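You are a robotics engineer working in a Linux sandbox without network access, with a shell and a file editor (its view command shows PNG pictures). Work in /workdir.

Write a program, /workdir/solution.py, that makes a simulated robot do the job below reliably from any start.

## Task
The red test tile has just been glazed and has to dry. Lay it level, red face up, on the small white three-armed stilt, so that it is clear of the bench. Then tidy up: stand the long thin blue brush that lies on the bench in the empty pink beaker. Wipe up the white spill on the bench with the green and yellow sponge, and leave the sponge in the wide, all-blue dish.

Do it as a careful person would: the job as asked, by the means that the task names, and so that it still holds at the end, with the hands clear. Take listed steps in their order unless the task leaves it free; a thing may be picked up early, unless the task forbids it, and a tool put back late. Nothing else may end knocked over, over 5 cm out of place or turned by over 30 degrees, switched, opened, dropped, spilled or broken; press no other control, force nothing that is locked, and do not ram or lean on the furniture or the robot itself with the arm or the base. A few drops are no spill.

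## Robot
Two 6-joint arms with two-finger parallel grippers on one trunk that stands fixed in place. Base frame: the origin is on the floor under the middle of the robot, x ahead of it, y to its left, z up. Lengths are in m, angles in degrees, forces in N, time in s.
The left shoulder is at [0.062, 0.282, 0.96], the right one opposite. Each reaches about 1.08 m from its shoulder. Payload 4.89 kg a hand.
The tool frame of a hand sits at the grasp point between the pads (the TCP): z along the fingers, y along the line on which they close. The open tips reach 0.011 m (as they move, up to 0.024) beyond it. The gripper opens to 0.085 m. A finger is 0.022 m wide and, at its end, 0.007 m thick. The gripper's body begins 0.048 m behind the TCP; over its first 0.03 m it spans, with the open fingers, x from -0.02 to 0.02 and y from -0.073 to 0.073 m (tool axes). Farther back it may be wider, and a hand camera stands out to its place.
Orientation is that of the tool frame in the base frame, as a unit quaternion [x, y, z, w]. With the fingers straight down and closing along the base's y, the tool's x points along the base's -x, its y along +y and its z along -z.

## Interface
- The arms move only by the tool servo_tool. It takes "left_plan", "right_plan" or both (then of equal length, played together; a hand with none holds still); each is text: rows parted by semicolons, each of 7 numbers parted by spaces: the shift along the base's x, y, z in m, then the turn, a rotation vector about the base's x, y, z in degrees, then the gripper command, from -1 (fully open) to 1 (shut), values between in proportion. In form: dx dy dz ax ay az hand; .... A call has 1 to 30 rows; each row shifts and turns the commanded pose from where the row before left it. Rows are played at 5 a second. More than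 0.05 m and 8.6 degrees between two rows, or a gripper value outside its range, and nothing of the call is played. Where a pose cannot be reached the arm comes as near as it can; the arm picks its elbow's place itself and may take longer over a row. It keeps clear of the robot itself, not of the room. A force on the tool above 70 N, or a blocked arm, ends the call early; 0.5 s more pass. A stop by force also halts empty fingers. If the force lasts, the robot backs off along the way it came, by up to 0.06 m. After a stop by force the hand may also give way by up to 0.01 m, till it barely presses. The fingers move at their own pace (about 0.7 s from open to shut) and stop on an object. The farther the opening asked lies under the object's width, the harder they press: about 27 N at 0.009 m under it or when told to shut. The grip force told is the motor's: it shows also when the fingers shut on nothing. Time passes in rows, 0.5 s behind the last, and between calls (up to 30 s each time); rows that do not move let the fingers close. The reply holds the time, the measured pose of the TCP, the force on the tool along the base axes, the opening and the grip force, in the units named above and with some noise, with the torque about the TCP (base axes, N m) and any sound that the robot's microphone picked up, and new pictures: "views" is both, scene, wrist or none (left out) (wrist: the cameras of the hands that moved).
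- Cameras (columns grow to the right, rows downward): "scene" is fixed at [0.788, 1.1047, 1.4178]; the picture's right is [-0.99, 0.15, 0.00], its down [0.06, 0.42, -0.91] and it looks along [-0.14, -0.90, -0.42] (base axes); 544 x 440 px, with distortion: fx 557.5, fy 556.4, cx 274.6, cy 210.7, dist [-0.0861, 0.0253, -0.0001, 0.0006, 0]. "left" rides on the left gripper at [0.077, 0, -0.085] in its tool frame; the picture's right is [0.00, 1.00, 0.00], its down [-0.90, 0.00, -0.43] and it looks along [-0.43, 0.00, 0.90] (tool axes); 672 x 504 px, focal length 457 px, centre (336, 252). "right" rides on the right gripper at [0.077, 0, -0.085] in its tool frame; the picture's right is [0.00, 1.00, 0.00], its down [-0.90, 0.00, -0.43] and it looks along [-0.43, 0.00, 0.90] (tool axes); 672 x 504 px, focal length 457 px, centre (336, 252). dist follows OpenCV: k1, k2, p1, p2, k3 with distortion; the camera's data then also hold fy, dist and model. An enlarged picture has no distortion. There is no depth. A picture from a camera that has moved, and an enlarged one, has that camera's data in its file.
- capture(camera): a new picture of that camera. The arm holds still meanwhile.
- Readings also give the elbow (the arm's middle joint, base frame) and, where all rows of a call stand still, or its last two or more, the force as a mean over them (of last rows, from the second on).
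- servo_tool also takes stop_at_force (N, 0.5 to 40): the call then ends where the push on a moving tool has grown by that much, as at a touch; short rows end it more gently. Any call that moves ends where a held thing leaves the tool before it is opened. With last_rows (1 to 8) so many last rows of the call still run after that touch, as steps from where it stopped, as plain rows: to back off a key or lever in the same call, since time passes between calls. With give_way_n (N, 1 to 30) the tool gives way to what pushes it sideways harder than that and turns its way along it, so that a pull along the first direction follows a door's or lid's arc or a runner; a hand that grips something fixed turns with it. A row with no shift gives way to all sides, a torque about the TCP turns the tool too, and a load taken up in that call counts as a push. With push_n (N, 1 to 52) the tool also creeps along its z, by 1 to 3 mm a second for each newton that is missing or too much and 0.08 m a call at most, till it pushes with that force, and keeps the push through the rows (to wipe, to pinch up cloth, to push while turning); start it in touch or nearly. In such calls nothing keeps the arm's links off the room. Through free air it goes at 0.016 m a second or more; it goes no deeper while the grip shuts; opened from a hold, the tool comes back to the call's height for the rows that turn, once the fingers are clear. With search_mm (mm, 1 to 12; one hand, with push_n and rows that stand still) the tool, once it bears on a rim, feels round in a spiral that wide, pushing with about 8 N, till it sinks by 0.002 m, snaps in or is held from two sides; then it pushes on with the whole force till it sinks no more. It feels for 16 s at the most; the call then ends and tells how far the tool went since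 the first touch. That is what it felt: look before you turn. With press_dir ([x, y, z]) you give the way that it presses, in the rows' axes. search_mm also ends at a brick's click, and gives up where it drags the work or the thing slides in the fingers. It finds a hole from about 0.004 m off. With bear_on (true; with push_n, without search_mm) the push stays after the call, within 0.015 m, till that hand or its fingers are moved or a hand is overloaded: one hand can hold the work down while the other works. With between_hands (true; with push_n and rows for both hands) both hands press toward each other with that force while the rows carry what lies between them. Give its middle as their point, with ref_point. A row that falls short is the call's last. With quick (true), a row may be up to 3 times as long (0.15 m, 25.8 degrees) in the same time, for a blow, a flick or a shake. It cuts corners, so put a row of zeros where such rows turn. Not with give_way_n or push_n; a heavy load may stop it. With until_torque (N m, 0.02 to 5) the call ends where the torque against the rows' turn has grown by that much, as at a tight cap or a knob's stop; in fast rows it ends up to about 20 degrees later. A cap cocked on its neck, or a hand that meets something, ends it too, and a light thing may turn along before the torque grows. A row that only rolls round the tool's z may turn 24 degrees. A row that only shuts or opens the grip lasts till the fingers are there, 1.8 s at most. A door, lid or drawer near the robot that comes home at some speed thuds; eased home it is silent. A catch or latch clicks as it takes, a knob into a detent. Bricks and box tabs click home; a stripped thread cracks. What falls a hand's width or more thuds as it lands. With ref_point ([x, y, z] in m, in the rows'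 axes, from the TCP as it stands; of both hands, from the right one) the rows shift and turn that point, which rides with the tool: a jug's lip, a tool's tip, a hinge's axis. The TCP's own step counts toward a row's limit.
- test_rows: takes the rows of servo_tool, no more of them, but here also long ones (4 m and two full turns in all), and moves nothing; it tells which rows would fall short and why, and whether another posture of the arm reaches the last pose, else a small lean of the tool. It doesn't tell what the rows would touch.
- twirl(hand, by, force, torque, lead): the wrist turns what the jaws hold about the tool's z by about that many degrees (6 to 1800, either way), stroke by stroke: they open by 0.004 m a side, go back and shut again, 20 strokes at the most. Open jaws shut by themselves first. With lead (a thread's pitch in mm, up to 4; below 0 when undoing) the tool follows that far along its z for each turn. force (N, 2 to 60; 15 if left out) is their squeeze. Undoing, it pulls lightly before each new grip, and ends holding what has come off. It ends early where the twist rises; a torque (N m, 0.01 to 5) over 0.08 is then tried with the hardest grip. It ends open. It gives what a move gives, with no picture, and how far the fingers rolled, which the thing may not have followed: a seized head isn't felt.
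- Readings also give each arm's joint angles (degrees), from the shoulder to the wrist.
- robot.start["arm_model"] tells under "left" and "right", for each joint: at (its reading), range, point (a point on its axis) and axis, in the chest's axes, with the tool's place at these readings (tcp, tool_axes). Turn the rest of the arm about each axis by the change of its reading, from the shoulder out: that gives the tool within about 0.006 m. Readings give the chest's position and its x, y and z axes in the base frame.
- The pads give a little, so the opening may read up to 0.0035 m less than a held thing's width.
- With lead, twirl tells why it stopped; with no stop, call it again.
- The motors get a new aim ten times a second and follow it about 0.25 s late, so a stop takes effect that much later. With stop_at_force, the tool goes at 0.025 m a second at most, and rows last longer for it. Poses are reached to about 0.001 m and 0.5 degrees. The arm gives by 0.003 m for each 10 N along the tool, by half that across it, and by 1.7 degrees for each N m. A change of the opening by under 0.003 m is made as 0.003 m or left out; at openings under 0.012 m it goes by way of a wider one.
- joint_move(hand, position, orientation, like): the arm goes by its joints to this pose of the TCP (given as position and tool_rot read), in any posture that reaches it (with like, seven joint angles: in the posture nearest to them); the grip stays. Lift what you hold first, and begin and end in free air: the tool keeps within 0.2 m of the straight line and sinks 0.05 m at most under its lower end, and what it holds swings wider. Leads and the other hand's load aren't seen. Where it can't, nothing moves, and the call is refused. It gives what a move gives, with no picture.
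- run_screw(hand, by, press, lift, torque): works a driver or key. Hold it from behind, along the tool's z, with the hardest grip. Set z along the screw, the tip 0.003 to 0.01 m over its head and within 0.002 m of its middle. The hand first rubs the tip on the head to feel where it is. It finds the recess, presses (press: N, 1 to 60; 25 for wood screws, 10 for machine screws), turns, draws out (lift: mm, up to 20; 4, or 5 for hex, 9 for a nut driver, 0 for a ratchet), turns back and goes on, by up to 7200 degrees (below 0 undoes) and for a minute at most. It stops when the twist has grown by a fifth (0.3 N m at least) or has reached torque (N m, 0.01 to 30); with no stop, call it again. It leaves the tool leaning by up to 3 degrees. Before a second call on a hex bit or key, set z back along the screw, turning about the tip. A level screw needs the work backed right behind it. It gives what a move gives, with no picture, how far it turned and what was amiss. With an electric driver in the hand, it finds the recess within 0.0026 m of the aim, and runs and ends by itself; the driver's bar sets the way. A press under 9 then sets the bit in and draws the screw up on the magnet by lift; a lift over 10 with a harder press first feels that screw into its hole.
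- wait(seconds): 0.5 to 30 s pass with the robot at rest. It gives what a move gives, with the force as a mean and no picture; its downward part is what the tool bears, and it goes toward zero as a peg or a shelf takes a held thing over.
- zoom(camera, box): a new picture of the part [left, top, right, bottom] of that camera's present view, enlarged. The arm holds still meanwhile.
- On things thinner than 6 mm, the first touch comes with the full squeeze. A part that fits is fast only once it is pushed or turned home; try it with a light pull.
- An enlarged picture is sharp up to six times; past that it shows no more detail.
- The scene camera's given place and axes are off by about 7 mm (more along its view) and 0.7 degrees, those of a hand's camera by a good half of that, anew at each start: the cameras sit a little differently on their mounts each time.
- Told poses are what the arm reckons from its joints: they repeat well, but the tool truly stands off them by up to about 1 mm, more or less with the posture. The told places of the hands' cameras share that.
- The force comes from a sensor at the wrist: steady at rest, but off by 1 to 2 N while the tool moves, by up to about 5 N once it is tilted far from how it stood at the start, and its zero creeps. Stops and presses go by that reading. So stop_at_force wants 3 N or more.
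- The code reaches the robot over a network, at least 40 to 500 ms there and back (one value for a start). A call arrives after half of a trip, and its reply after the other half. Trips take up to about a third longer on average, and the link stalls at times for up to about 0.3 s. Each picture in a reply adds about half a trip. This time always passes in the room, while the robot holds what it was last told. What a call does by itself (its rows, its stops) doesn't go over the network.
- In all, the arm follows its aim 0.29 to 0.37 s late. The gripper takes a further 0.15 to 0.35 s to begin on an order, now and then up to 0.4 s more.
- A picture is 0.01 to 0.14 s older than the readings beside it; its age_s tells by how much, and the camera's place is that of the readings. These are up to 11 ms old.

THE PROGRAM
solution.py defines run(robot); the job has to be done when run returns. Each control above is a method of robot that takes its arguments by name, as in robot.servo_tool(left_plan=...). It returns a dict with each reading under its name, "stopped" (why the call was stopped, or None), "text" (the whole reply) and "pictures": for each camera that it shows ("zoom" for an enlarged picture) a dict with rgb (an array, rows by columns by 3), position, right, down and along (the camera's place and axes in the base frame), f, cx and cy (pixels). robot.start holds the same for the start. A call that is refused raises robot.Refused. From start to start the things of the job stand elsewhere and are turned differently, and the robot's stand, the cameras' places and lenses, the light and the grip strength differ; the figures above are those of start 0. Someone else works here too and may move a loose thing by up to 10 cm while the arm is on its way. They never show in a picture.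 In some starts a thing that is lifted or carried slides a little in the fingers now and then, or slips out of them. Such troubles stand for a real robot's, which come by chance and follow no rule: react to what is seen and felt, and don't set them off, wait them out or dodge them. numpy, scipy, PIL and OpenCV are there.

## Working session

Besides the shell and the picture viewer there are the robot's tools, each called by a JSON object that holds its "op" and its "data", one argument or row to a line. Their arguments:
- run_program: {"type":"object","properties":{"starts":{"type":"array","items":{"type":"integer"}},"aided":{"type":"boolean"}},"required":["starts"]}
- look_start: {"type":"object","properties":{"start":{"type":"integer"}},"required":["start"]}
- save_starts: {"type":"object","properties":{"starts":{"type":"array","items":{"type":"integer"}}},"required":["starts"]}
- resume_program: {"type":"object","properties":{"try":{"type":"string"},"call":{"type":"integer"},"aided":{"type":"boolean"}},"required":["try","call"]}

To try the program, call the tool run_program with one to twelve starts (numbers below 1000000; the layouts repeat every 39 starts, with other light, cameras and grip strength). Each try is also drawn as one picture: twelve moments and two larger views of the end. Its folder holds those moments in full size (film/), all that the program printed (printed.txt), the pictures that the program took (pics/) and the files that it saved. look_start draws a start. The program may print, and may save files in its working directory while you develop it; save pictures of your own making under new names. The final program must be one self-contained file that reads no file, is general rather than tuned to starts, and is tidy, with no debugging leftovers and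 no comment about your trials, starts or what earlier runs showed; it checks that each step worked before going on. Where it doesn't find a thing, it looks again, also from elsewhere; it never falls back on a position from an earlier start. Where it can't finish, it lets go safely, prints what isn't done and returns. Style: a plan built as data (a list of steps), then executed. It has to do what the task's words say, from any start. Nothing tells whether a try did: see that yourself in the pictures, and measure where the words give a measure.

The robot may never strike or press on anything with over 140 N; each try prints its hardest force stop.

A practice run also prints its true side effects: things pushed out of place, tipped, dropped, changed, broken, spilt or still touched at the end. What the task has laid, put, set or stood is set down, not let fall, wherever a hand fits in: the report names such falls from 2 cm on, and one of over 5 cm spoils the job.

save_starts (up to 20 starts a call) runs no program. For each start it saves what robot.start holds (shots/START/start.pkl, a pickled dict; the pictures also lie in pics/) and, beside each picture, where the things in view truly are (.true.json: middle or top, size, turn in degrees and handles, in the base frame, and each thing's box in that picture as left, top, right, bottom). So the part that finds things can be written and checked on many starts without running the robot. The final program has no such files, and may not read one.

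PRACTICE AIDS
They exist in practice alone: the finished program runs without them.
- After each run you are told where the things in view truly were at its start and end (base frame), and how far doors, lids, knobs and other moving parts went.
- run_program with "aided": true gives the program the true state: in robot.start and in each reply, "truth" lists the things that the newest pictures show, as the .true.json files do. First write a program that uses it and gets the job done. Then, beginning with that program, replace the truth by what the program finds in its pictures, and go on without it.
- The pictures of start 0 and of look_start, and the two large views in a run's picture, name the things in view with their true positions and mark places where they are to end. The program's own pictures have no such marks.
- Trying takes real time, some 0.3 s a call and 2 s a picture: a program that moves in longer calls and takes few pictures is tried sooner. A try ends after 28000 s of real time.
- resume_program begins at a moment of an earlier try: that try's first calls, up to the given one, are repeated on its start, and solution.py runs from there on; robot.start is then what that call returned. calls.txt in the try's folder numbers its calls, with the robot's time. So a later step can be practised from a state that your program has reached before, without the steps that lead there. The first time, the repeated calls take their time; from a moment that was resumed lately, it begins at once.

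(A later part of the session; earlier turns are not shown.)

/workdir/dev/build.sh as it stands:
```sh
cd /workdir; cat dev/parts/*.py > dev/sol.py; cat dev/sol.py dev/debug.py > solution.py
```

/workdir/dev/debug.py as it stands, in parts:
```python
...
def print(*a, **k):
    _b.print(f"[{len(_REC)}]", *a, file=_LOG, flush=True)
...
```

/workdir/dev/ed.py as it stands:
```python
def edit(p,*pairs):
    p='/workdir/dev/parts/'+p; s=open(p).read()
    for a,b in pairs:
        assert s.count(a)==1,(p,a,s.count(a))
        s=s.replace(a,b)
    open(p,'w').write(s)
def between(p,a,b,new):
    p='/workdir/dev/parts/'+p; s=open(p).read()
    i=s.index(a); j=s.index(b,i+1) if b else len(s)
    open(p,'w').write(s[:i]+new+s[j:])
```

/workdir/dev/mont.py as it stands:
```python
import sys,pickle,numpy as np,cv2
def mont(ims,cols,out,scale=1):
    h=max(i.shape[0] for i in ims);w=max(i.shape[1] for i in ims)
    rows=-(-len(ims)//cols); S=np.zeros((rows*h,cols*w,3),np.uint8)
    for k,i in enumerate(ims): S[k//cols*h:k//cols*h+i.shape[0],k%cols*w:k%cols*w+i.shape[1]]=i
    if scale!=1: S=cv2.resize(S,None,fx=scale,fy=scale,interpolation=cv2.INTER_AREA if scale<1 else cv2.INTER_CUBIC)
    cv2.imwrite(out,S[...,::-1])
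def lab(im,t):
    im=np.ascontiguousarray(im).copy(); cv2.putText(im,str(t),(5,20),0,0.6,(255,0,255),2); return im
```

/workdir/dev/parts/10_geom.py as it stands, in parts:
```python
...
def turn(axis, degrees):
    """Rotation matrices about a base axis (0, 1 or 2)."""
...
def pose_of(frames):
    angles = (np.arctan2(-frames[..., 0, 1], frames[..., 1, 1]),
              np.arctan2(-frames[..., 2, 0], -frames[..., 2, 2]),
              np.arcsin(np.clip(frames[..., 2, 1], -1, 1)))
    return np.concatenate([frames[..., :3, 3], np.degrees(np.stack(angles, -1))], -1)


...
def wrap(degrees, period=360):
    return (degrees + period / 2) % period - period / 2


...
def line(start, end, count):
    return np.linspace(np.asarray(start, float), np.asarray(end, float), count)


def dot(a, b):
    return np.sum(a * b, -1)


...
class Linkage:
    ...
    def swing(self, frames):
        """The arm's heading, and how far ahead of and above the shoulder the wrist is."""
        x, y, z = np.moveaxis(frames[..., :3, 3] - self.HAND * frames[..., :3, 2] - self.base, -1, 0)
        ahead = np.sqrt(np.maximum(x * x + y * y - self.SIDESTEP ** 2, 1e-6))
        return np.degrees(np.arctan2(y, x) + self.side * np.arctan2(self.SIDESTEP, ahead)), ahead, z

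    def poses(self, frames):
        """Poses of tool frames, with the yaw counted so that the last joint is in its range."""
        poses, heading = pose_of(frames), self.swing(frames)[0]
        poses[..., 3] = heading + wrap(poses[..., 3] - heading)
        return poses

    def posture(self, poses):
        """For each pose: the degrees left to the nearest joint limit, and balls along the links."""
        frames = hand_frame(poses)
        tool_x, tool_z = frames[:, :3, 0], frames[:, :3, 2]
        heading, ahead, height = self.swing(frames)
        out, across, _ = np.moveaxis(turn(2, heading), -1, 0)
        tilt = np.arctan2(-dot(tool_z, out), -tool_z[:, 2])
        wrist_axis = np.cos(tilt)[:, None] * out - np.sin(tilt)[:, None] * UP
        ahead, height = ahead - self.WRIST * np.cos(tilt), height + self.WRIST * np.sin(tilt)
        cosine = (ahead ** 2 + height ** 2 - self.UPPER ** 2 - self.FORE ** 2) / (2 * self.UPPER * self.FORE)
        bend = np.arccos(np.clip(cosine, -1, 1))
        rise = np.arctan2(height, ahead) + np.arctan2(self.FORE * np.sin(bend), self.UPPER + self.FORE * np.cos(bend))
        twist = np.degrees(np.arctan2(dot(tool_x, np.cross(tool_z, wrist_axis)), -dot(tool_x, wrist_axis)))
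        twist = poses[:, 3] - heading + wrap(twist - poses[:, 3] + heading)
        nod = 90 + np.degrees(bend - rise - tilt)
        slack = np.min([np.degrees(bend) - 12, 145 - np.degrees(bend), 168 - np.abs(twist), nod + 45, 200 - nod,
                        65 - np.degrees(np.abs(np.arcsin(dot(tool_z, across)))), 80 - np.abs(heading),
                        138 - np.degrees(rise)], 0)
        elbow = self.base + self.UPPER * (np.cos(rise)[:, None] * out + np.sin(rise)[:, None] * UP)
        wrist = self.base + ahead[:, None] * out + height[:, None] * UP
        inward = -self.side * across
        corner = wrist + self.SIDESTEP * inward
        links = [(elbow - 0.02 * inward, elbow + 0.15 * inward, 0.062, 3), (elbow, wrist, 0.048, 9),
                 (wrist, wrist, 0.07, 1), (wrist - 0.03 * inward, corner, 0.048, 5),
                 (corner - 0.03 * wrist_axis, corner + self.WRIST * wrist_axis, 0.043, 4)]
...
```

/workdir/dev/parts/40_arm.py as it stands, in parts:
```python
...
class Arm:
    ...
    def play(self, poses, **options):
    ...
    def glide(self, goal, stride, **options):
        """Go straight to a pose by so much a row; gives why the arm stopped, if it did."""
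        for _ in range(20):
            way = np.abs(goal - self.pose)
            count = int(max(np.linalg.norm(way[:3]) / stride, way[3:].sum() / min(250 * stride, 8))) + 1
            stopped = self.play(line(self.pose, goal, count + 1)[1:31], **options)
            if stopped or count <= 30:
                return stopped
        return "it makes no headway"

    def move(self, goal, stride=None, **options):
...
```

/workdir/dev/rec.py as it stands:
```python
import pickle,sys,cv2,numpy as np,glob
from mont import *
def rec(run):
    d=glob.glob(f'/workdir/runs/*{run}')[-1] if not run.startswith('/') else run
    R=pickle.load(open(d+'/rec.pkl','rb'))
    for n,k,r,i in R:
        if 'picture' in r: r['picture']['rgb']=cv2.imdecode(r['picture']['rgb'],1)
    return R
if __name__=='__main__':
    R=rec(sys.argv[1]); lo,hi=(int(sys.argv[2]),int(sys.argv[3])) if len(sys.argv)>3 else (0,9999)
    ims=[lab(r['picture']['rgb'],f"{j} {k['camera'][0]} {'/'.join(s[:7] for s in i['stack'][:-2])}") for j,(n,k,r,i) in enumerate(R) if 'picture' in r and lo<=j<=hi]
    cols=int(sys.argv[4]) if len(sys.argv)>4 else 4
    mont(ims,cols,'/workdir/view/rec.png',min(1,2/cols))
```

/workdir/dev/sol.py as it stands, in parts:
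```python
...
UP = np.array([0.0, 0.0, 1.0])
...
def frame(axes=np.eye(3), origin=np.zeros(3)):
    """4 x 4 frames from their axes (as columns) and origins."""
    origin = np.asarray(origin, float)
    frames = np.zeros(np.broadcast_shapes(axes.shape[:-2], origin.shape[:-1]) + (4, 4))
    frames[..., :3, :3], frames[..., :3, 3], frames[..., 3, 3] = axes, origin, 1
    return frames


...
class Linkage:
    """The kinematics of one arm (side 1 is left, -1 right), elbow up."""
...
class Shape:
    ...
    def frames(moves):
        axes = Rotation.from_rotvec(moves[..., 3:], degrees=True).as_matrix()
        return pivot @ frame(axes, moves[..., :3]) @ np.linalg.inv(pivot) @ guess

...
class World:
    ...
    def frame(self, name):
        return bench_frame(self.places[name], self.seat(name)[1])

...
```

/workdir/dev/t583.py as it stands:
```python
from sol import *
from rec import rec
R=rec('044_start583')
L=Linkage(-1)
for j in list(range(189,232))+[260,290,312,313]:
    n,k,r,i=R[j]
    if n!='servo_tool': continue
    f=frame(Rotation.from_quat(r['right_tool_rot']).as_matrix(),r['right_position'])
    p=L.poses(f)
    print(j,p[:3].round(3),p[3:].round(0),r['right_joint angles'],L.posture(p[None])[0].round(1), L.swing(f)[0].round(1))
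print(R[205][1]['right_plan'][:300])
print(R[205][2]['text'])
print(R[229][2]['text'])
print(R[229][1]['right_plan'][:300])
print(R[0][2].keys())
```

```bash
cd /workdir/dev; cat > e45.py <<'E'
from ed import *
edit('10_geom.py',
('''    def poses(self, frames):
        """Poses of tool frames, with the yaw counted so that the last joint is in its range."""
        poses, heading = pose_of(frames), self.swing(frames)[0]
        poses[..., 3] = heading + wrap(poses[..., 3] - heading)
        return poses
''','''    @staticmethod
    def wrist(frames, heading):
        """The fingers' tilt in the arm's plane, the axis that they lean about, and the twist of the last joint."""
        tool_x, tool_z, out = frames[..., :3, 0], frames[..., :3, 2], turn(2, heading)[..., 0]
        tilt = np.arctan2(-dot(tool_z, out), -tool_z[..., 2])
        axis = np.cos(tilt)[..., None] * out - np.sin(tilt)[..., None] * UP
        return tilt, axis, np.degrees(np.arctan2(dot(tool_x, np.cross(tool_z, axis)), -dot(tool_x, axis)))

    def poses(self, frames):
        """Poses of tool frames, with the yaw counted so that the last joint is in its range."""
        poses, heading = pose_of(frames), self.swing(frames)[0]
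        yaw = heading + self.wrist(frames, heading)[2]
        poses[..., 3] = yaw + wrap(poses[..., 3] - yaw)
        return poses
'''),
('''        tool_x, tool_z = frames[:, :3, 0], frames[:, :3, 2]
        heading, ahead, height = self.swing(frames)
        out, across, _ = np.moveaxis(turn(2, heading), -1, 0)
        tilt = np.arctan2(-dot(tool_z, out), -tool_z[:, 2])
        wrist_axis = np.cos(tilt)[:, None] * out - np.sin(tilt)[:, None] * UP
''','''        heading, ahead, height = self.swing(frames)
        out, across, _ = np.moveaxis(turn(2, heading), -1, 0)
        tilt, wrist_axis, twist = self.wrist(frames, heading)
'''),
('''        twist = np.degrees(np.arctan2(dot(tool_x, np.cross(tool_z, wrist_axis)), -dot(tool_x, wrist_axis)))
''',''),
('''np.arcsin(dot(tool_z, across))''','''np.arcsin(dot(frames[:, :3, 2], across))'''))
edit('40_arm.py',
('''        for _ in range(20):
            way = np.abs(goal - self.pose)
            count = int(max(np.linalg.norm(way[:3]) / stride, way[3:].sum() / min(250 * stride, 8))) + 1
            stopped = self.play(line(self.pose, goal, count + 1)[1:31], **options)
            if stopped or count <= 30:
                return stopped
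        return "it makes no headway"
''','''        count = np.inf
        while True:
            way, before = np.abs(goal - self.pose), count
            count = int(max(np.linalg.norm(way[:3]) / stride, way[3:].sum() / min(250 * stride, 8))) + 1
            if count > before - 10:
                return "it makes no headway"
            stopped = self.play(line(self.pose, goal, count + 1)[1:31], **options)
            if stopped or count <= 30:
                return stopped
'''))
E
python e45.py; sh build.sh; python t583.py 2>/dev/null | head -14; cat parts/50_choose.py
```

```text
189 [ 0.902 -0.058  1.188] [30. 35. -0.] [12.1, 44.5, 0.0, 35.5, 113.6, 79.8, -15.0] [23.7] 12.1
192 [ 0.769 -0.033  1.119] [-28.   5.  11.] [17.9, 37.3, 0.0, 47.0, 95.7, 86.2, 46.4] [34.8] 17.9
193 [0.983 0.004 0.994] [-136.  -30.   18.] [17.4, 69.3, 0.0, 16.8, 120.5, 91.3, 148.5] [4.6] 17.4
196 [0.983 0.004 0.994] [-136.  -30.   18.] [17.5, 69.2, 0.0, 17.1, 120.7, 91.4, 148.5] [5.] 17.5
197 [0.981 0.008 0.954] [-156.  -45.   18.] [19.6, 65.6, 0.0, 38.0, 150.5, 99.3, 164.0] [4.1] 19.6
198 [1.024 0.014 0.913] [-156.  -45.   18.] [19.0, 79.8, 0.0, 15.0, 142.2, 98.9, 163.5] [3.1] 19.0
199 [1.024 0.015 0.915] [-156.  -45.   18.] [19.1, 80.0, 0.0, 14.5, 141.9, 99.0, 163.5] [2.3] 19.1
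200 [1.024 0.014 0.93 ] [-156.  -45.   18.] [19.0, 79.6, 0.0, 12.9, 139.8, 98.9, 163.5] [1.] 19.0
201 [ 0.824 -0.004  0.931] [-156.  -45.   18.] [23.1, 46.6, 0.0, 79.4, 172.5, 102.2, 166.7] [1.3] 23.1
202 [ 0.824 -0.003  0.914] [-156.  -45.   18.] [23.2, 48.0, 0.0, 79.7, 174.2, 102.3, 166.7] [1.3] 23.2
203 [ 0.824 -0.004  0.913] [-156.  -45.   18.] [23.2, 48.1, 0.0, 79.8, 174.4, 102.3, 166.7] [1.4] 23.2
204 [ 0.78  -0.008  0.953] [-156.  -45.   18.] [24.3, 40.5, 0.0, 87.3, 174.2, 103.2, 167.5] [0.6] 24.3
205 [ 0.791 -0.03   0.953] [-172.  -47.   25.] [27.5, 44.2, 0.0, 81.9, 169.9, 121.2, 175.3] [-7.3] 27.5
206 [ 0.792 -0.032  0.953] [-172.  -47.   26.] [27.5, 44.4, 0.0, 81.7, 169.8, 121.9, 175.4] [-7.4] 27.5
# ---------------------------------------------------------------- choosing grips and viewpoints

@dataclass
class Handling:
    """How a thing is gripped: the openings before, on and asked of it, and the tips' height."""
    approach: float
    width: float
    asked: float
    top: float
    tip_height: float
    yaws: tuple
    pitches: tuple
    along: tuple = (0,)
    rolls: tuple = (0,)
    cost: float = 0.0


TILE_PITCHES = (0, -10, 10, -20, 20, -30, 30)
HANDLINGS = {
    "tile": [Handling(0.070, TILE[1], 0, TILE[2], 0.0012, (0, 180), TILE_PITCHES),
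             Handling(OPEN, TILE[0], 0, TILE[2], 0.0012, (90, 270), TILE_PITCHES, cost=0.006)],
    "brush": [Handling(0.026, 0.007, 0, 0.007, 0.0006, (0, 180), TILE_PITCHES, (0.036, 0.026), (0, -7, 7)),
              Handling(0.02, 0.007, 0, 0.007, 0.0004, (0, 180), TILE_PITCHES, (0, -0.03, -0.055, -0.076, 0.05),
                       (0, -7, 7, -13, 13), cost=0.01)],
    "sponge": [Handling(0.078, 0.046, 0.040, SPONGE[2], 0.010, (0, 180), tuple(range(-40, 41, 10)), (0, -0.01, 0.01))],
}


@dataclass
class Grip:
    """A tool frame in the frame of the thing that it grips."""
    handling: Handling
    frame: np.ndarray
    cost: float

    @property
    def standoff(self):
        """How far the hand is drawn back when its tips are just clear of the thing."""
        return (self.handling.top - self.handling.tip_height + 0.016) / -self.frame[2, 2]


def grips_on(name):
    """The ways to grip a thing, with the pads' bearing part where it is meant to be."""
    grips = []
    for handling in HANDLINGS[name]:
        pad = pad_points(handling.width)
        for yaw, pitch, roll, along in grid(handling.yaws, handling.pitches, handling.rolls, handling.along):
            tool = hand_frame((0, 0, 0, yaw, pitch, roll))
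            tool[2, 3] = handling.tip_height - located(tool, tip_corners(handling.width))[:, 2].min()
            points = located(tool, pad)
            tool[:2, 3] = (along, 0) - points[points[:, 2] < handling.top, :2].mean(0)
            cost = (handling.cost + 0.001 * abs(roll) + 0.3 * abs(along - handling.along[0])
                    + 0.0001 * abs(pitch) + 0.008 * (pitch / max(handling.pitches)) ** 2)
            grips.append(Grip(handling, tool, cost))
    return grips


@dataclass
class Goal:
    """The frames at which a thing may be put on a base, and how far the hand comes down and draws back.

    If the thing rests in another way there, look names that way and stance is its frame in the thing's.
    """
    frames: np.ndarray
    base: str
    hover: float
    retreat: float = 0.05
    look: str = None
    stance: np.ndarray = field(default_factory=frame)


YAWS = np.arange(-180, 180, 15)
TIGHT_ROOM, LEAST_ROOM, AMPLE_ROOM = 0.003, 0.005, 0.025


def goal_at(base, place):
    """Where the thing that belongs on or in base has to get, given the base's place."""
    places = grid(place[:1], place[1:2], YAWS)
    if base == "beaker":
        lean = frame(turn(1, -70), (-0.014, 0, 0.002)) @ frame(turn(0, (0, -25, 25)))
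        standing = lean @ frame(origin=(BRUSH_LENGTH / 2, 0, -BRUSH_RADIUS))
        frames = (bench_frame(places, BEAKER_FLOOR)[:, None] @ standing).reshape(-1, 4, 4)
        return Goal(frames, base, 0.125, 0.14, "brush standing")
    height, hover = {"stilt": (STILT_HEIGHT, 0.015), "dish": (DISH_FLOOR, 0.035)}.get(base, (0, 0.02))
    return Goal(bench_frame(places, height), base, hover)


def goal_on_end(place, end):
    """Where the upturned sponge has to get to stand on one end (1 or -1), from which it can be pushed over."""
    stance = frame(np.array([(0, end, 0), (0, 0, -1), (-end, 0, 0)]).T, (end * SPONGE[0] / 2, 0, SPONGE[2] / 2))
    frames = goal_at("bench", place).frames @ np.linalg.inv(stance)
    return Goal(frames, "bench", 0.02, 0.08, "sponge on end", stance)


def room_to_grip(world, arm, name, grip):
    """The pose for a grip, and the free room on the way in to it."""
    pose = arm.linkage.poses(world.frame(name) @ grip.frame)
    way = line(pose, backed(pose, grip.standoff + 0.015), 4)
    front = finger_balls(grip.handling.approach)
    return pose, world.clearance(arm.linkage, way, front, (name, world.seat(name)[0], "bench", "spill")).min()


def room_to_put(world, arm, load, goal):
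    """The poses that put a load at a goal's frames, and the free room on the way down to each."""
    poses = arm.linkage.poses(goal.frames @ np.linalg.inv(load.frame))
    ways = np.stack([shifted(poses, share * goal.hover * UP) for share in (0, 0.5, 1)]
                    + [backed(poses, share * goal.retreat) for share in (0.5, 1)], 1)
    front = np.vstack([front_balls(load.width, load), finger_balls(load.width + 0.025)])
    room = world.clearance(arm.linkage, ways, front, (load.name, goal.base, "bench", "spill")).min(1)
    if goal.base == "beaker":
        room = np.minimum(room, 2 * (poses[:, 2] - BENCH - BEAKER_HEIGHT - 0.008))
    return poses, room


def best_grip(world, arms, name, goals, chance=0.0):
    """The arm and grip with the most room, give or take chance, both where the thing lies and at all its goals."""
    if world.is_caught(name) or world.looks[name] in STANDING:
        return None
    options = [(room_to_grip(world, arm, name, grip), arm, grip) for arm in arms for grip in grips_on(name)]
    options = [(min(room, AMPLE_ROOM),
                grip.cost + 0.004 * travel_cost(pose, arm.pose) + chance * world.random.random(), arm, grip)
               for (pose, room), arm, grip in options if room > LEAST_ROOM]
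    best, best_merit = None, -np.inf
    for room, cost, arm, grip in sorted(options, key=lambda option: option[1] - option[0]):
        if room - cost <= best_merit:
            break
        load = Load(name, np.linalg.inv(grip.frame), grip.handling.width)
        room = min([room] + [room_to_put(world, arm, load, goal)[1].max() for goal in goals])
        if room > LEAST_ROOM and room - cost > best_merit:
            best, best_merit = (arm, grip), room - cost
    return best


def pinches_on(body, opening, firm):
    """Rough holds that do for drawing a soft thing along the bench: tool frames in its frame, and their costs.

    The tips are down at the bench, so that the thing can't roll out under them. A firm hold is
    one with the hand nearly upright and square to the thing, as a corner alone would slip out.
    """
    skews, pitches, rolls, alongs, asides, ends = grid(
        np.arange(-45, 46, 7.5), np.arange(-60, 61, 7.5), np.arange(-18, 19, 6),
        (0, -0.01, 0.01, -0.02, 0.02, -0.03, 0.03), (0, -0.007, 0.007), (0, 180)).T
    tools = hand_frame(np.column_stack([np.zeros((len(skews), 3)), skews + ends, pitches, rolls]))
    tips = np.vstack([tip_corners(width) for width in (opening, 0.06, 0.04, 0.02)])
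    tools[:, 2, 3] = 0.002 - located(tools, tips)[..., 2].min(1)
    pads = located(tools, pad_points(0.03)[::7])
    bearing = pads[..., 2:] < body[-1]
    tools[:, :2, 3] = np.column_stack([alongs, asides]) - (pads[..., :2] * bearing).sum(1) / bearing.sum(1)
    fingers = moved_balls(frame(origin=BENCH * UP) @ tools, finger_balls(opening))
    gaps = (distance(fingers[..., :3], [body]) - fingers[..., 3]).min(1)
    askew = 0.0004 * np.abs(rolls) + 0.0007 * np.maximum(np.abs(skews) - (23 if firm else 30), 0)
    costs = ((3 if firm else 1) * askew + 0.00025 * np.abs(skews) + 0.0001 * np.abs(pitches)
             + 0.2 * np.abs(asides) + 15 * alongs ** 2 + np.maximum(0.003 - gaps, 0))
    return tools[gaps > -0.002], costs[gaps > -0.002]


def ways_out(world, name):
    """Shifts that take a thing along the bench into the open, the best first."""
    place = world.places[name]
    lengths, bearings = grid(np.arange(0.12, 0.33, 0.04), np.arange(110, 251, 5)).T
    shifts = lengths[:, None] * turn(2, bearings)[..., 0]
    shifts = shifts[world.over_bench(place + shifts, 0.11)]
    lying = moved_balls(bench_frame(place), LOAD_BALLS[name])
    swept = lying[:, :3] + np.linspace(0.15, 1, 10)[:, None, None, None] * shifts[:, None]
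    gaps = (np.minimum(distance(swept, world.fittings()) + 0.012, distance(swept, world.things((name,))) - 0.012)
            - lying[:, 3]).min(-1)
    merits = np.minimum(gaps[-1], 0.06) + 3 * np.minimum(gaps.min(0), 0.02) - 0.1 * apart(place + shifts, (0.6, -0.1))
    return [shifts[i] for i in np.argsort(-merits) if gaps[:, i].min() > min(0, gaps[0].max() - 0.004)]


def best_pull(world, arms, name):
    """An arm, its opening and its poses for drawing a soft thing out: before the pinch, at it and at the end."""
    def room_at(arm, opening, poses):
        return world.clearance(arm.linkage, poses, finger_balls(opening), (name, "bench", "spill"))

    options = []
    for opening in (OPEN, 0.07):
        tools, costs = pinches_on(world.body(name), opening, firm=world.is_caught(name))
        for arm in arms:
            poses = arm.linkage.poses(world.frame(name) @ tools)
            entries = backed(poses, (world.body(name)[-1] + 0.008) / -tools[:, 2, 2, None])
            room = np.full(len(poses), 0.015)
            for share in (0, 0.5, 1):
                rows = room > TIGHT_ROOM
                room[rows] = np.minimum(room[rows], room_at(arm, opening, (poses + share * (entries - poses))[rows]))
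            merits = 2.5 * room - costs - 0.002 * travel_cost(poses, arm.pose)
            options += [(merits[i], room[i], arm, opening, entries[i], poses[i])
                        for i in np.flatnonzero(room > TIGHT_ROOM)]
    shifts = ways_out(world, name)
    for _, room, arm, opening, entry, pose in sorted(options, key=lambda option: -option[0])[:100]:
        for shift in shifts:
            if room_at(arm, opening, line(pose, shifted(pose, shift), 16)).min() > max(0.75 * room, TIGHT_ROOM):
                return arm, opening, entry, pose, shifted(pose, shift)
    raise Trouble(f"the {name} is out of reach")


def headroom(world, arm, name, end):
    """How far, up to 0.018, a hand that pinches a thing can rise and still go straight to end."""
    for rise in (0.018, 0.012, 0.006):
        way = shifted(line(arm.pose, end, 16), rise * UP)
        if world.clearance(arm.linkage, way, arm.front, (name, "bench", "spill")).min() > LEAST_ROOM:
            return rise
    return 0.0


def leaning_back(world, arm, name, pose, heading):
    """A pose with the shut tips just above their place, and the fingers pointing along heading as far as may be."""
    tips = backed(pose, -tip_reach(0))[:3] + 0.015 * UP
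    poses = backed(grid(*tips[:, None], pose[3:4], np.arange(-30, 31, 10), (0, -10, 10)), tip_reach(0))
    ways = np.vstack([line(pose, poses, 6), [backed(poses, 0.06)]])
    room = world.clearance(arm.linkage, ways, finger_balls(OPEN), (name, "bench", "spill")).min(0)
    poses = np.vstack([poses[room > LEAST_ROOM], pose])
    return poses[np.argmax(hand_frame(poses)[:, :3, 2] @ heading)]


def best_nudge(world, arms, name):
    """An arm, and the poses between which its shut fingers push the standing sponge over, green side up."""
    options, height = [], 0.75 * world.body(name)[-1]
    landed = located(world.frame(name), line((0, -0.04, 0.016), (0, -0.07, 0.016), 2))
    if distance(landed, world.solids((name, "bench", "spill"))).min() < 0.045 or not world.over_bench(landed).all():
        return None
    for yaw, pitch in grid(YAWS[::3], (0, -20, 20)):
        way = hand_frame([(0, y, height, yaw, pitch, 0) for y in np.linspace(0.042, -0.035, 5)])
        for arm in arms:
            poses = arm.linkage.poses(world.frame(name) @ way @ frame(origin=(0, 0, -tip_reach(0))))
            room = min(world.clearance(arm.linkage, poses, finger_balls(0), (name,)).min(), AMPLE_ROOM)
            if room > LEAST_ROOM:
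                options.append((room - 0.004 * travel_cost(poses[0], arm.pose), arm, poses[0], poses[-1]))
    return max(options, key=lambda option: option[0])[1:] if options else None


def open_place(world, name, near, margin=0.055):
    """A place on the bench for a thing, near a point and well clear of everything else."""
    x0, x1, y0, y1 = world.area
    places = grid(np.arange(x0 + 0.13, x1, 0.02), np.arange(y0, y1, 0.02), (0,))
    gaps = distance(places + BENCH * UP, world.solids((name, "bench")))
    return places[np.argmax(np.minimum(gaps, BODIES[name][3] + margin) - 0.15 * apart(places, near))]


def best_viewpoint(world, arm, points, reach, subject=None, near=None, attitudes=None, unlike=()):
    """The pose from which an arm's camera sees points best from about reach away, and its merit.

    The pose keeps close to near, if given, and looks from another side than the eyes in unlike.
    """
    if attitudes is None:
        attitudes = grid(YAWS[::2], (-25, -10, 5, 20, 35), (0,))
    asides, shares = ((0, -12, 12, -24, 24), (0.8, 1, 1.25, 1.6)) if arm.load else ((0,), (1, 1.25, 1.6))
    aims = grid((6, 15, 24), asides, reach * np.array(shares))
    targets = CAMERA_AT + (turn(1, -aims[:, 0]) @ turn(0, aims[:, 1]))[..., 2] * aims[:, 2:]
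    axes = hand_frame(np.pad(attitudes, ((0, 0), (3, 0))))[:, None, :3, :3]
    frames = frame(axes, points.mean(0) - (axes @ targets[..., None])[..., 0]).reshape(-1, 4, 4)
    poses = arm.linkage.poses(frames)
    room = world.clearance(arm.linkage, poses, arm.front)
    usable = (room > 0.012) & (world.over_bench(poses) if arm.load else True)
    if not usable.any():
        return None, -np.inf
    frames, poses, room = frames[usable], poses[usable], room[usable]
    rays = located(np.linalg.inv(frames), points) - CAMERA_AT
    right, down, along = np.moveaxis(rays @ CAMERA_AXES, -1, 0)
    seen = (np.abs(right) < 0.68 * along) & (np.abs(down) < 0.5 * along)
    front = arm.front[:, :3] - CAMERA_AT
    passing = dot(front, front) - (rays @ front.T) ** 2 / dot(rays, rays)[..., None]
    seen &= (passing > (1.2 * arm.front[:, 3]) ** 2).all(-1)
    eyes = located(frames, CAMERA_AT[None])
    solids = world.solids((subject, "bench", "spill"))
    seen &= np.all([distance(points + share * (eyes - points), solids) > 0.003
                    for share in (0.05, 0.12, 0.2, 0.3, 0.4, 0.5, 0.6, 0.75)], 0)
    sights = eyes[:, 0] - points.mean(0)
    lengths = np.linalg.norm(sights, axis=1)
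    merit = (2.5 * seen.mean(1) + 4 * np.minimum(room, 0.05) - 0.25 * lengths / reach + 0.6 * sights[:, 2] / lengths
             - (0.4 * travel_cost(poses, arm.pose) if near is None else 0.6 * travel_cost(poses, near)))
    merit -= 3 * world.exposure(poses, arm.load) + 4 * np.maximum(0.01 - world.beaker_margin(poses, arm.front), 0)
    for eye in unlike:
        earlier = (eye - points.mean(0)) / np.linalg.norm(eye - points.mean(0))
        merit -= 0.5 * ramp(sights @ earlier / lengths, 0.75, 1)
    return poses[np.argmax(merit)], merit.max()


def wiping_way(world, arm, stain, overshoot):
    """Poses that take the held sponge to and fro over the stained points, and their free room."""
    options = []
    for yaw in YAWS:
        turned = bench_frame((*stain.mean(0)[:2], yaw))
        local = located(np.linalg.inv(turned), stain)[:, :2]
        inset = np.array(SPONGE[:2]) / 2 - (overshoot, 0.03 + overshoot / 2)
        low, high = local.min(0) + inset, local.max(0) - inset
        low, high = np.minimum(low, (low + high) / 2), np.maximum(high, (low + high) / 2)
        lanes = np.linspace(low[0], high[0], int((high[0] - low[0]) / 0.03) + 2)
        corners = [(x, y, 0) for x in lanes for y in (low[1], high[1], low[1])]
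        poses = arm.linkage.poses(turned @ frame(origin=corners) @ np.linalg.inv(arm.load.frame))
        way = np.vstack([line(a, b, 4) for a, b in zip(poses, poses[1:])])
        room = world.clearance(arm.linkage, way, arm.front, ("bench", "spill")).min()
        options.append((min(room, 0.04) - 0.02 * travel_cost(poses[0], arm.pose), poses, room))
    return max(options, key=lambda option: option[0])[1:]
```

```bash
cd /workdir/dev; python tspill.py 044; cat parts/30_world.py
```

```text
# ---------------------------------------------------------------- the workshop

def block(x0, x1, y0, y1, top, bottom=0.0):
    """A solid is (x, y, yaw, half length, half width, corner radius, bottom, top)."""
    return ((x0 + x1) / 2, (y0 + y1) / 2, 0, (x1 - x0) / 2, (y1 - y0) / 2, 0, bottom, top)


def post(x, y, radius, top, bottom=0.0):
    return (x, y, 0, 0, 0, radius, bottom, top)


def lever(foot, tip, y, radius):
    """A rod that leans from foot (x, height) to tip, as a stack of posts."""
    ends = line(foot, tip, 7)
    return [post((a[0] + b[0]) / 2, y, radius, b[1], a[1]) for a, b in zip(ends, ends[1:])]


# The fittings of the bench, measured from the middle of the extruder's front edge.
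FITTINGS = np.array([
    # extruder
    block(0, 0.203, -0.082, 0.082, 0.006), block(0, 0.203, -0.061, 0.061, 0.12),
    block(0.01, 0.195, -0.035, 0.035, 0.215), block(0.045, 0.195, -0.03, 0.03, 0.335),
    post(0.07, 0, 0.012, 0.385), *lever((0.105, 0.29), (0.01, 0.58), -0.043, 0.02),
    # tile press
    block(-0.005, 0.195, 0.195, 0.365, 0.017), block(0.013, 0.136, 0.218, 0.342, 0.033),
    post(0.162, 0.223, 0.015, 0.21), post(0.162, 0.337, 0.015, 0.21),
    block(0.038, 0.113, 0.23, 0.33, 0.105, 0.088), block(0.045, 0.145, 0.252, 0.308, 0.21, 0.145),
    block(0.142, 0.182, 0.205, 0.355, 0.21, 0.155), post(0.075, 0.28, 0.011, 0.26),
    *lever((0.11, 0.162), (0.025, 0.475), 0.238, 0.018),
    # banding wheel, pug mill, wedging slab with its lumps and jars, clay scraps, back board
    post(0.08, 0.55, 0.08, 0.085), post(0.08, 0.55, 0.112, 0.085, 0.05),
    block(-0.02, 0.19, -0.8, -0.223, 0.045), block(-0.03, 0.27, -0.9, -0.37, 0.35),
    block(-0.335, 0.27, 0.72, 1.2, 0.022), block(-0.3, 0.27, 0.81, 1.2, 0.14),
    post(-0.31, -0.37, 0.035, 0.06), post(-0.24, -0.47, 0.045, 0.06), block(-0.16, -0.05, -0.54, -0.42, 0.06),
    block(0.27, 0.4, -1.2, 1.2, 0.17),
])
WORK_AREA = np.array([-0.42, 0.24, -0.44, 0.75])
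BENCH_TOP = block(0.25, 2, -2, 2, 0, -BENCH)
BODIES = {
    "tile": block(-0.035, 0.035, -0.025, 0.025, 0.018),
    "stilt": post(0, 0, 0.031, STILT_HEIGHT),
    "brush": block(-0.1, 0.1, -0.004, 0.004, 0.008),
    "brush standing": post(0, 0, 0.09, 0.2, 0.1),
    "beaker": post(0, 0, BEAKER_RADIUS, BEAKER_HEIGHT),
    "sponge": block(-0.045, 0.045, -0.03, 0.03, SPONGE[2]),
    "sponge upturned": block(-0.045, 0.045, -0.03, 0.03, SPONGE[2]),
    **{look: block(-length / 2, length / 2, -0.016, 0.016, top) for look, (length, top) in STANDING.items()},
    "dish": post(0, 0, DISH_RADIUS, DISH_HEIGHT),
    "pan": post(0, 0, 0.031, 0.022),
    "spill": post(0, 0, 0.055, 0.0005),
    "plaque": block(-0.033, 0.033, -0.033, 0.033, 0.015),
}
SEATS = {"tile": ("stilt", STILT_HEIGHT), "sponge": ("dish", DISH_FLOOR)}


def distance(points, solids):
    """From each point to the nearest of the solids; below zero inside one."""
    if len(points) > 1 and points.size * len(solids) > 1e6:
        return np.concatenate([distance(half, solids) for half in np.array_split(points, 2)])
    x, y, yaw, half_x, half_y, radius, bottom, top = np.array(solids, np.float32).T
    points = points.astype(np.float32)
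    dx, dy, height = points[..., 0, None] - x, points[..., 1, None] - y, points[..., 2, None] - BENCH
    cos, sin = np.cos(np.radians(yaw)), np.sin(np.radians(yaw))
    u, v = np.abs(dx * cos + dy * sin) - half_x, np.abs(dy * cos - dx * sin) - half_y

    def beyond(a, b):
        return np.sqrt(np.maximum(a, 0) ** 2 + np.maximum(b, 0) ** 2) + np.minimum(np.maximum(a, b), 0)

    return beyond(beyond(u, v) - radius, np.maximum(bottom - height, height - top)).min(-1)


class World:
    """What is known of the bench: where the extruder stands, and where and how the loose things lie."""

    def __init__(self):
        self.anchor = None
        self.places, self.looks = {}, {}
        self.random = np.random.default_rng(0)

    def note(self, name, look, place):
        self.places[name], self.looks[name] = place, look
        if {"brush", "beaker"} <= set(self.places) and self.looks["brush"] == "brush standing":
            self.places["brush"] = self.places["beaker"]

    def shape(self, name):
        return SHAPES[self.looks[name]]

    def body(self, name):
        return BODIES[self.looks[name]]

    @property
    def area(self):
        return WORK_AREA + np.repeat(self.anchor[:2], 2)

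    def over_bench(self, poses, margin=0.06):
        return poses[..., 0] > self.area[0] + margin

    def seat(self, name):
        """What a thing lies on, and how high above the bench."""
        base, height = SEATS.get(name, (None, 0))
        if base in self.places and name in self.places and apart(self.places[name], self.places[base]) < 0.04:
            return base, height
        return "bench", 0.0

    def frame(self, name):
        return bench_frame(self.places[name], self.seat(name)[1])

    def is_caught(self, name):
        """Whether the thing is the sponge and has a corner squeezed under a machine."""
        rim = outline(rectangle(-SPONGE[0] / 2, SPONGE[0] / 2, SPONGE[1] / 2), 0.008, 30)[0]
        return self.looks[name] == "sponge" and distance(located(self.frame(name), rim), self.fittings()).min() < -0.002

    def fittings(self):
        return [] if self.anchor is None else list(FITTINGS + np.pad(self.anchor[:2], (0, 6)))

    def things(self, without=()):
        return [(*place, *self.body(name)[3:]) for name, place in self.places.items() if name not in without]

    def solids(self, without=()):
        return self.fittings() + self.things(without) + ([] if "bench" in without else [BENCH_TOP])

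    def clearance(self, linkage, poses, front, touching=()):
        """The free room round an arm at each pose; below zero where it can't be there.

        front holds the balls of the fingers and their load, which may meet what is in touching.
        """
        shape, poses = poses.shape[:-1], poses.reshape(-1, 6)
        slack, links = linkage.posture(poses)
        room = 0.006 + 0.002 * slack
        for parts, without in ((moved_balls(hand_frame(poses), front), touching), (links, ())):
            rows = room > -0.01
            gaps = distance(parts[rows, :, :3], self.solids(without)) - parts[rows, :, 3]
            room[rows] = np.minimum(room[rows], gaps.min(-1))
        return room.reshape(shape)

    def beaker_margin(self, poses, front):
        """How far a hand at each pose stays from all places to which someone may move the beaker."""
        if "beaker" not in self.places:
            return np.ones(poses.shape[:-1])
        hand = moved_balls(hand_frame(poses), np.vstack([front, BODY_BALLS]))
        anywhere = post(*self.places["beaker"][:2], BEAKER_RADIUS + 0.1, BEAKER_HEIGHT)
        return (distance(hand[..., :3], [anywhere]) - hand[..., 3]).min(-1)

    def exposure(self, poses, load):
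        """How bad it would be for a load to fall from each pose: its height, and more over other things."""
        if load is None:
            return np.zeros(poses.shape[:-1])
        middles = (hand_frame(poses) @ load.frame)[..., :3, 3]
        gaps = distance(middles * (1, 1, 0) + BENCH * UP, self.solids(("bench", "stilt", "dish")))
        return middles[..., 2] - BENCH + 0.1 * ramp(gaps, 0.07, 0.02)

    def route(self, linkage, start, goal, front, load):
        """Poses to go through from start to goal, on a short way that keeps its distance and a load low.

        The way is sought among scattered poses, other ones each time; None if they hold none.
        """
        nodes = [start, goal]
        for end in (start, goal):
            for via in (shifted(end, 0.025 * UP), shifted(end, 0.05 * UP), shifted(end, 0.14 * UP),
                        backed(end, 0.08), backed(end, 0.2)):
                nodes += [via, shifted(via, (-0.15, 0, 0)), np.array([*via[:3], *(start + goal - end)[3:]])]
        nodes = np.vstack([nodes, shifted(line(start, goal, 120), (-0.06, 0, 0.06))
                           + self.random.normal(size=(120, 6)) * (0.1, 0.08, 0.06, 40, 20, 4)])
        room = self.clearance(linkage, nodes, front)
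        usable = (room > 0.012) & (self.over_bench(nodes) if load else True)
        usable[:2] = True
        nodes, room = nodes[usable], room[usable]
        costs = travel_cost(nodes[:, None], nodes) + 0.05
        tried = set()
        while len(tried) < 1500:
            lengths, before = dijkstra(costs, indices=0, return_predecessors=True)
            if np.isinf(lengths[1]):
                break
            path = [1]
            while path[0]:
                path.insert(0, before[path[0]])
            untried = [leg for leg in zip(path, path[1:]) if leg not in tried]
            if not untried:
                return nodes[path[1:]]
            for a, b in untried:
                tried.add((a, b))
                leg = line(nodes[a], nodes[b], int(costs[a, b] / 0.012))
                along = self.clearance(linkage, leg, front)
                passable = along.min() >= min(room[a], room[b], 0.012) - 0.002
                risk = (60 * np.maximum(0.04 - along, 0) + 6 * np.maximum(self.exposure(leg, load) - 0.06, 0)
                        + 20 * np.maximum(0.01 - self.beaker_margin(leg, front), 0))
                costs[a, b] *= 1 + risk.mean() if passable else np.inf
        return None


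def travel_cost(a, b):
    return np.linalg.norm((np.asarray(a) - b) * (1, 1, 1, 0.002, 0.004, 0.004), axis=-1)
```

View /workdir/dev/view/a.png

```text
The path /workdir/dev/view/a.png does not exist. Please provide a valid path.
```

```bash
cd /workdir/dev; cat > tpose.py <<'E'
from sol import *
import glob,pickle
from rec import rec
worst=0;n=0
for d in sorted(glob.glob('../runs/044_*'))[:12]:
    if not d.split('/')[-1].startswith('044_start') or '.' in d.split('/')[-1]: continue
    R=rec(d.split('/')[-1])
    for nm,k,r,i in R:
        if nm!='servo_tool': continue
        for a,s in(('left',1),('right',-1)):
            L=Linkage(s)
            f=frame(Rotation.from_quat(r[a+'_tool_rot']).as_matrix(),r[a+'_position'])
            h=L.swing(f)[0]; tw=L.wrist(f,h)[2]
            e=abs(wrap(-tw-r[a+'_joint angles'][6])); n+=1
            worst=max(worst,e)
    print(d,n,round(float(worst),2))
E
python tpose.py; cat debug.py; cat parts/00_head.py
```

```text
../runs/044_start478 258 161.73
../runs/044_start484 520 178.42
../runs/044_start487 760 178.42
../runs/044_start489 1022 178.42
../runs/044_start493 1282 179.4
../runs/044_start494 1496 179.4
../runs/044_start506 1768 179.4
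../runs/044_start514 2006 179.4
../runs/044_start542 2260 179.4
../runs/044_start544 2534 179.4
../runs/044_start583 2914 179.4
../runs/044_start622 3170 179.4


# ---- development wrapper
import pickle as _pickle, time as _time, traceback as _tb, builtins as _b
_LOG = open("log.txt", "w")
_REC = []
def print(*a, **k):
    _b.print(f"[{len(_REC)}]", *a, file=_LOG, flush=True)
class _Spy:
    def __init__(s, r): s.r, s.start, s.Refused = r, r.start, r.Refused
    def __getattr__(s, n):
        f = getattr(s.r, n)
        def g(**k):
            rep = f(**k)
            import sys
            fr, st = sys._getframe(1), []
            while fr and fr.f_code.co_name != 'run':
                st.append(fr.f_code.co_name); fr = fr.f_back
            w = _W[0] if _W else None
            info = dict(stack=st[::-1])
            if w and n == 'capture':
                a = w.left if k['camera'] == 'left' else w.right
                info.update(frame=a.frame, err=a.mount_error, width=a.width, load=a.load and (a.load.name, a.load.frame.copy()), places=dict(w.world.places), anchor=w.world.anchor)
            rr = {kk: v for kk, v in rep.items() if kk not in ('text', 'pictures')}
            if n == 'capture':
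                p = dict(rep['pictures'][k['camera']]); p['rgb'] = cv2.imencode('.png', p['rgb'])[1]; rr['picture'] = p
            if n == 'zoom':
                p = dict(rep['pictures']['zoom']); p['rgb'] = cv2.imencode('.jpg', p['rgb'])[1]; rr['zoomed'] = p
            if w: info['loads'] = [a.load and (a.load.name, a.load.frame.copy()) for a in w.arms]
            _REC.append((n, k, rr, info))
            if rep.get('stopped') and 'as was asked' not in rep['stopped']: print('STOPPED', rep['stopped'], st[::-1])
            if 'sound' in rep.get('text', ''): print('SOUND', [l for l in rep['text'].split('\n') if 'sound' in l])
            if rep.get('clock', 0) > 1300: raise RuntimeError('dev time limit')
            return rep
        return g
_W = []
_init = Worker.__init__
def _init2(self, robot): _init(self, robot); _W[:] = [self]
Worker.__init__ = _init2
def _trace(name):
    f = getattr(Worker, name)
    def g(self, *a, **k):
        r = f(self, *a, **k)
        W = self.world
        print(name, [x for x in a if isinstance(x, str)][:1], r if isinstance(r, (bool, np.bool_)) else '', *([W.looks['sponge'][7:], (W.places['sponge'] - W.anchor).round(3).tolist()] if name == 'bring_closer' and 'sponge' in W.places else []))
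        return r
    setattr(Worker, name, g)
for _n in ('bring_closer', 'tug', 'haul', 'push_over', 'pick'): _trace(_n)
_run = run
def run(robot):
    t = _time.time(); c = _time.process_time()
    try:
        _run(_Spy(robot))
    except Exception:
        print(_tb.format_exc()); _b.print(_tb.format_exc().splitlines()[-1])
    finally:
        print('calls', len(_REC), 'pics', sum(r[0] == 'capture' for r in _REC), 'real %.0f cpu %.0f' % (_time.time() - t, _time.process_time() - c), 'clock', [r[2].get('clock') for r in _REC if 'clock' in r[2]][-1:])
        _pickle.dump(_REC, open('rec.pkl', 'wb'))
"""Tile onto the stilt, brush into the beaker, spill wiped up, sponge into the dish.

Everything is found in the pictures of the hand cameras. Moves are planned against a
model of the arms and of the bench machines, and contacts are made by touch.
Lengths are in m and angles in degrees. A hand pose is (x, y, z, yaw, pitch, roll); a
place on the bench is (x, y, yaw).
"""
from collections import Counter
from copy import copy
from dataclasses import dataclass, field

import cv2
import numpy as np
from scipy import ndimage
from scipy.sparse.csgraph import dijkstra
from scipy.spatial.transform import Rotation

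BENCH = 0.88
OPEN = 0.085
CAMERA_AT = np.array([0.077, 0.0, -0.085])
CAMERA_AXES = np.array([(0.0, 1.0, 0.0), (-0.903, 0.0, -0.429), (-0.429, 0.0, 0.903)]).T
UP = np.array([0.0, 0.0, 1.0])

TILE = (0.070, 0.050, 0.009)
SPONGE, SCOURER = (0.090, 0.060, 0.032), 0.007
STANDING = {"sponge on edge": (SPONGE[0], SPONGE[1]), "sponge on end": (SPONGE[1], SPONGE[0])}
STILT_HEIGHT = 0.008
BRUSH_LENGTH, BRUSH_RADIUS = 0.200, 0.0035
BEAKER_RADIUS, BEAKER_HEIGHT, BEAKER_FLOOR = 0.0435, 0.104, 0.008
DISH_RADIUS, DISH_HEIGHT, DISH_FLOOR = 0.072, 0.030, 0.010


class Trouble(Exception):
    """A step did not go as planned and has to be taken up again."""
```

```bash
cd /workdir/dev; cat > tpose.py <<'E'
from sol import *
import glob,pickle
from rec import rec
for d in ['044_start478','044_start484','044_start493']:
    R=rec(d)
    for j,(nm,k,r,i) in enumerate(R):
        if nm!='servo_tool': continue
        for a,s in(('left',1),('right',-1)):
            if a+'_plan' not in k: continue
            L=Linkage(s)
            f=frame(Rotation.from_quat(r[a+'_tool_rot']).as_matrix(),r[a+'_position'])
            h=L.swing(f)[0]; tw=L.wrist(f,h)[2]
            e=abs(wrap(-tw-r[a+'_joint angles'][6]))
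            if e>2 and j%4==0: print(d,j,a,L.poses(f)[3:].round(0),round(float(h),1),round(float(tw),1),r[a+'_joint angles'])
E
python tpose.py | head -30; cat tspill.py; ls view | head -30
```

```text
044_start478 4 left [ 0. -0.  0.] 33.1 -33.1 [-33.1, -23.6, 0.0, 92.3, 68.7, 90.0, -33.1]
044_start478 48 left [-89.   0.   0.] -17.7 -70.9 [17.7, 21.3, 0.0, 98.2, 119.7, 89.9, -70.8]
044_start478 60 left [-92.  -0.  -0.] -24.9 -67.1 [24.9, 25.1, 0.0, 96.6, 121.5, 90.2, -67.0]
044_start478 64 left [-92.   0.   0.] -24.7 -67.1 [24.7, 21.6, 0.0, 93.5, 115.2, 89.9, -67.1]
044_start478 68 left [-92.   0.   0.] -24.7 -67.1 [24.7, 19.1, 0.0, 89.2, 108.4, 89.8, -67.1]
044_start478 76 left [-93.   0.   0.] -25.0 -67.7 [25.1, 23.3, 0.0, 95.1, 118.5, 90.1, -67.7]
044_start478 80 left [-93.   0.  -0.] -24.8 -67.9 [24.8, 25.1, 0.0, 97.0, 122.1, 89.6, -68.0]
044_start478 84 left [-93.  -0.   0.] -25.0 -67.7 [25.0, 23.3, 0.0, 95.2, 118.5, 90.1, -67.7]
044_start478 92 left [15.  0.  0.] 0.6 14.2 [-0.6, 21.6, 0.0, 97.8, 119.5, 90.3, 14.1]
044_start478 96 left [15. -0. -0.] 0.8 14.0 [-0.8, 19.5, 0.0, 95.1, 114.5, 89.9, 14.0]
044_start478 100 left [90. 20. -0.] -9.6 100.4 [9.5, 22.8, 0.0, 89.0, 108.8, 109.7, 100.3]
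044_start478 112 left [121.  -0.   0.] -3.8 124.4 [3.8, 40.4, 0.0, 70.2, 110.5, 90.0, 124.4]
044_start478 120 left [ 94. -14.  -0.] 17.3 76.7 [-17.3, 20.8, 0.0, 81.0, 98.6, 76.3, 76.7]
044_start478 124 left [ 99. -19.   0.] 26.8 71.0 [-26.8, 13.9, 0.0, 88.4, 96.4, 72.3, 71.1]
044_start478 128 left [106. -25.  -0.] 43.0 60.3 [-42.9, 6.7, 0.0, 94.1, 89.0, 68.3, 60.3]
044_start478 132 left [106. -34.  -0.] 45.2 55.5 [-45.2, 6.5, 0.0, 93.2, 81.3, 60.8, 55.5]
044_start478 136 left [106. -52.  -0.] 48.6 43.8 [-48.6, 6.4, 0.0, 92.3, 64.5, 48.6, 43.8]
044_start478 140 left [105. -70.   0.] 50.1 26.4 [-50.1, 8.8, 0.0, 90.3, 42.0, 39.7, 26.4]
044_start478 148 left [101. -54.  -3.] 60.0 24.8 [-60.0, 13.9, 0.0, 76.2, 44.5, 56.1, 24.8]
044_start478 152 left [ 0.  0. -0.] 33.5 -33.3 [-33.4, -23.8, 0.0, 92.4, 68.9, 89.7, -33.2]
044_start478 156 left [-0. -0.  0.] 33.2 -33.5 [-33.2, -23.6, 0.0, 92.2, 68.6, 90.2, -33.4]
044_start484 4 left [-0.  0. -0.] 33.5 -33.5 [-33.5, -23.7, 0.0, 92.3, 68.6, 89.8, -33.4]
044_start484 40 left [-60. -25.  -0.] 4.8 -62.2 [-4.8, 31.1, 0.0, 41.8, 61.3, 112.3, -62.3]
044_start484 44 left [-30.  20.  -0.] 24.9 -53.3 [-24.8, 35.1, 0.0, 49.3, 96.0, 73.8, -53.3]
044_start484 56 left [49.  0.  0.] -28.3 77.0 [28.3, 42.7, 0.0, 67.2, 109.9, 90.0, 76.9]
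044_start484 64 left [28.  0. -0.] -4.4 31.9 [4.4, 54.1, 0.0, 38.0, 92.3, 90.1, 31.8]
044_start484 72 left [30. -0.  0.] -0.8 30.5 [0.9, 49.1, 0.0, 51.4, 100.3, 90.1, 30.6]
044_start484 76 left [30. -0.  0.] -0.8 30.5 [0.9, 49.5, 0.0, 52.9, 102.2, 90.2, 30.6]
044_start484 88 left [-45.  -3.  -0.] -4.2 -40.7 [4.2, 50.3, 0.0, 40.9, 89.2, 91.7, -40.7]
044_start484 92 left [-0.  5. -0.] -3.3 3.2 [3.3, 44.7, 0.0, 53.0, 102.6, 89.9, 3.2]
from sol import *
from rec import rec
import glob,sys
ims=[]
for d in sorted(glob.glob(f'/workdir/runs/{sys.argv[1]}_*')):
    R=rec(d); P=[(j,r,i) for j,(n,k,r,i) in enumerate(R) if 'picture' in r and 'see_stain' in i['stack']]
    row=[]
    for sel in ([p for p in P if 'is_clean' not in p[2]['stack']],[p for p in P if 'is_clean' in p[2]['stack']]):
        tile=np.zeros((150,150,3),np.uint8); done=np.zeros((150,150),bool)
        c=P[0][2]['places']['spill']
        for j,r,i in sel[::-1]:
            f=i['frame']; L=i['load'] and Load(i['load'][0],i['load'][1],.04)
            v=View(r['picture'],f[:3,:3]@i['err'],moved_balls(f,front_balls(i['width'],L)))
            x,y=np.meshgrid(np.linspace(-.09,.09,150),np.linspace(-.09,.09,150))
            px=v.project(np.dstack([c[0]+y,c[1]+x,0*x+BENCH])).astype(np.float32)
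            im=cv2.remap(r['picture']['rgb'],px,None,1); ok=cv2.remap(1-v.hidden,px,None,0)>0
            tile[ok&~done]=im[ok&~done]; done|=ok
        row.append(tile)
    im=np.ascontiguousarray(np.hstack(row)[...,::-1]); cv2.putText(im,d[-3:],(3,14),0,.5,(255,0,255),2); ims.append(im)
while len(ims)%4: ims.append(0*ims[0])
cv2.imwrite('/workdir/view/a.png',np.vstack([np.hstack(ims[k:k+4]) for k in range(0,len(ims),4)]))ls: cannot access 'view': No such file or directory
```

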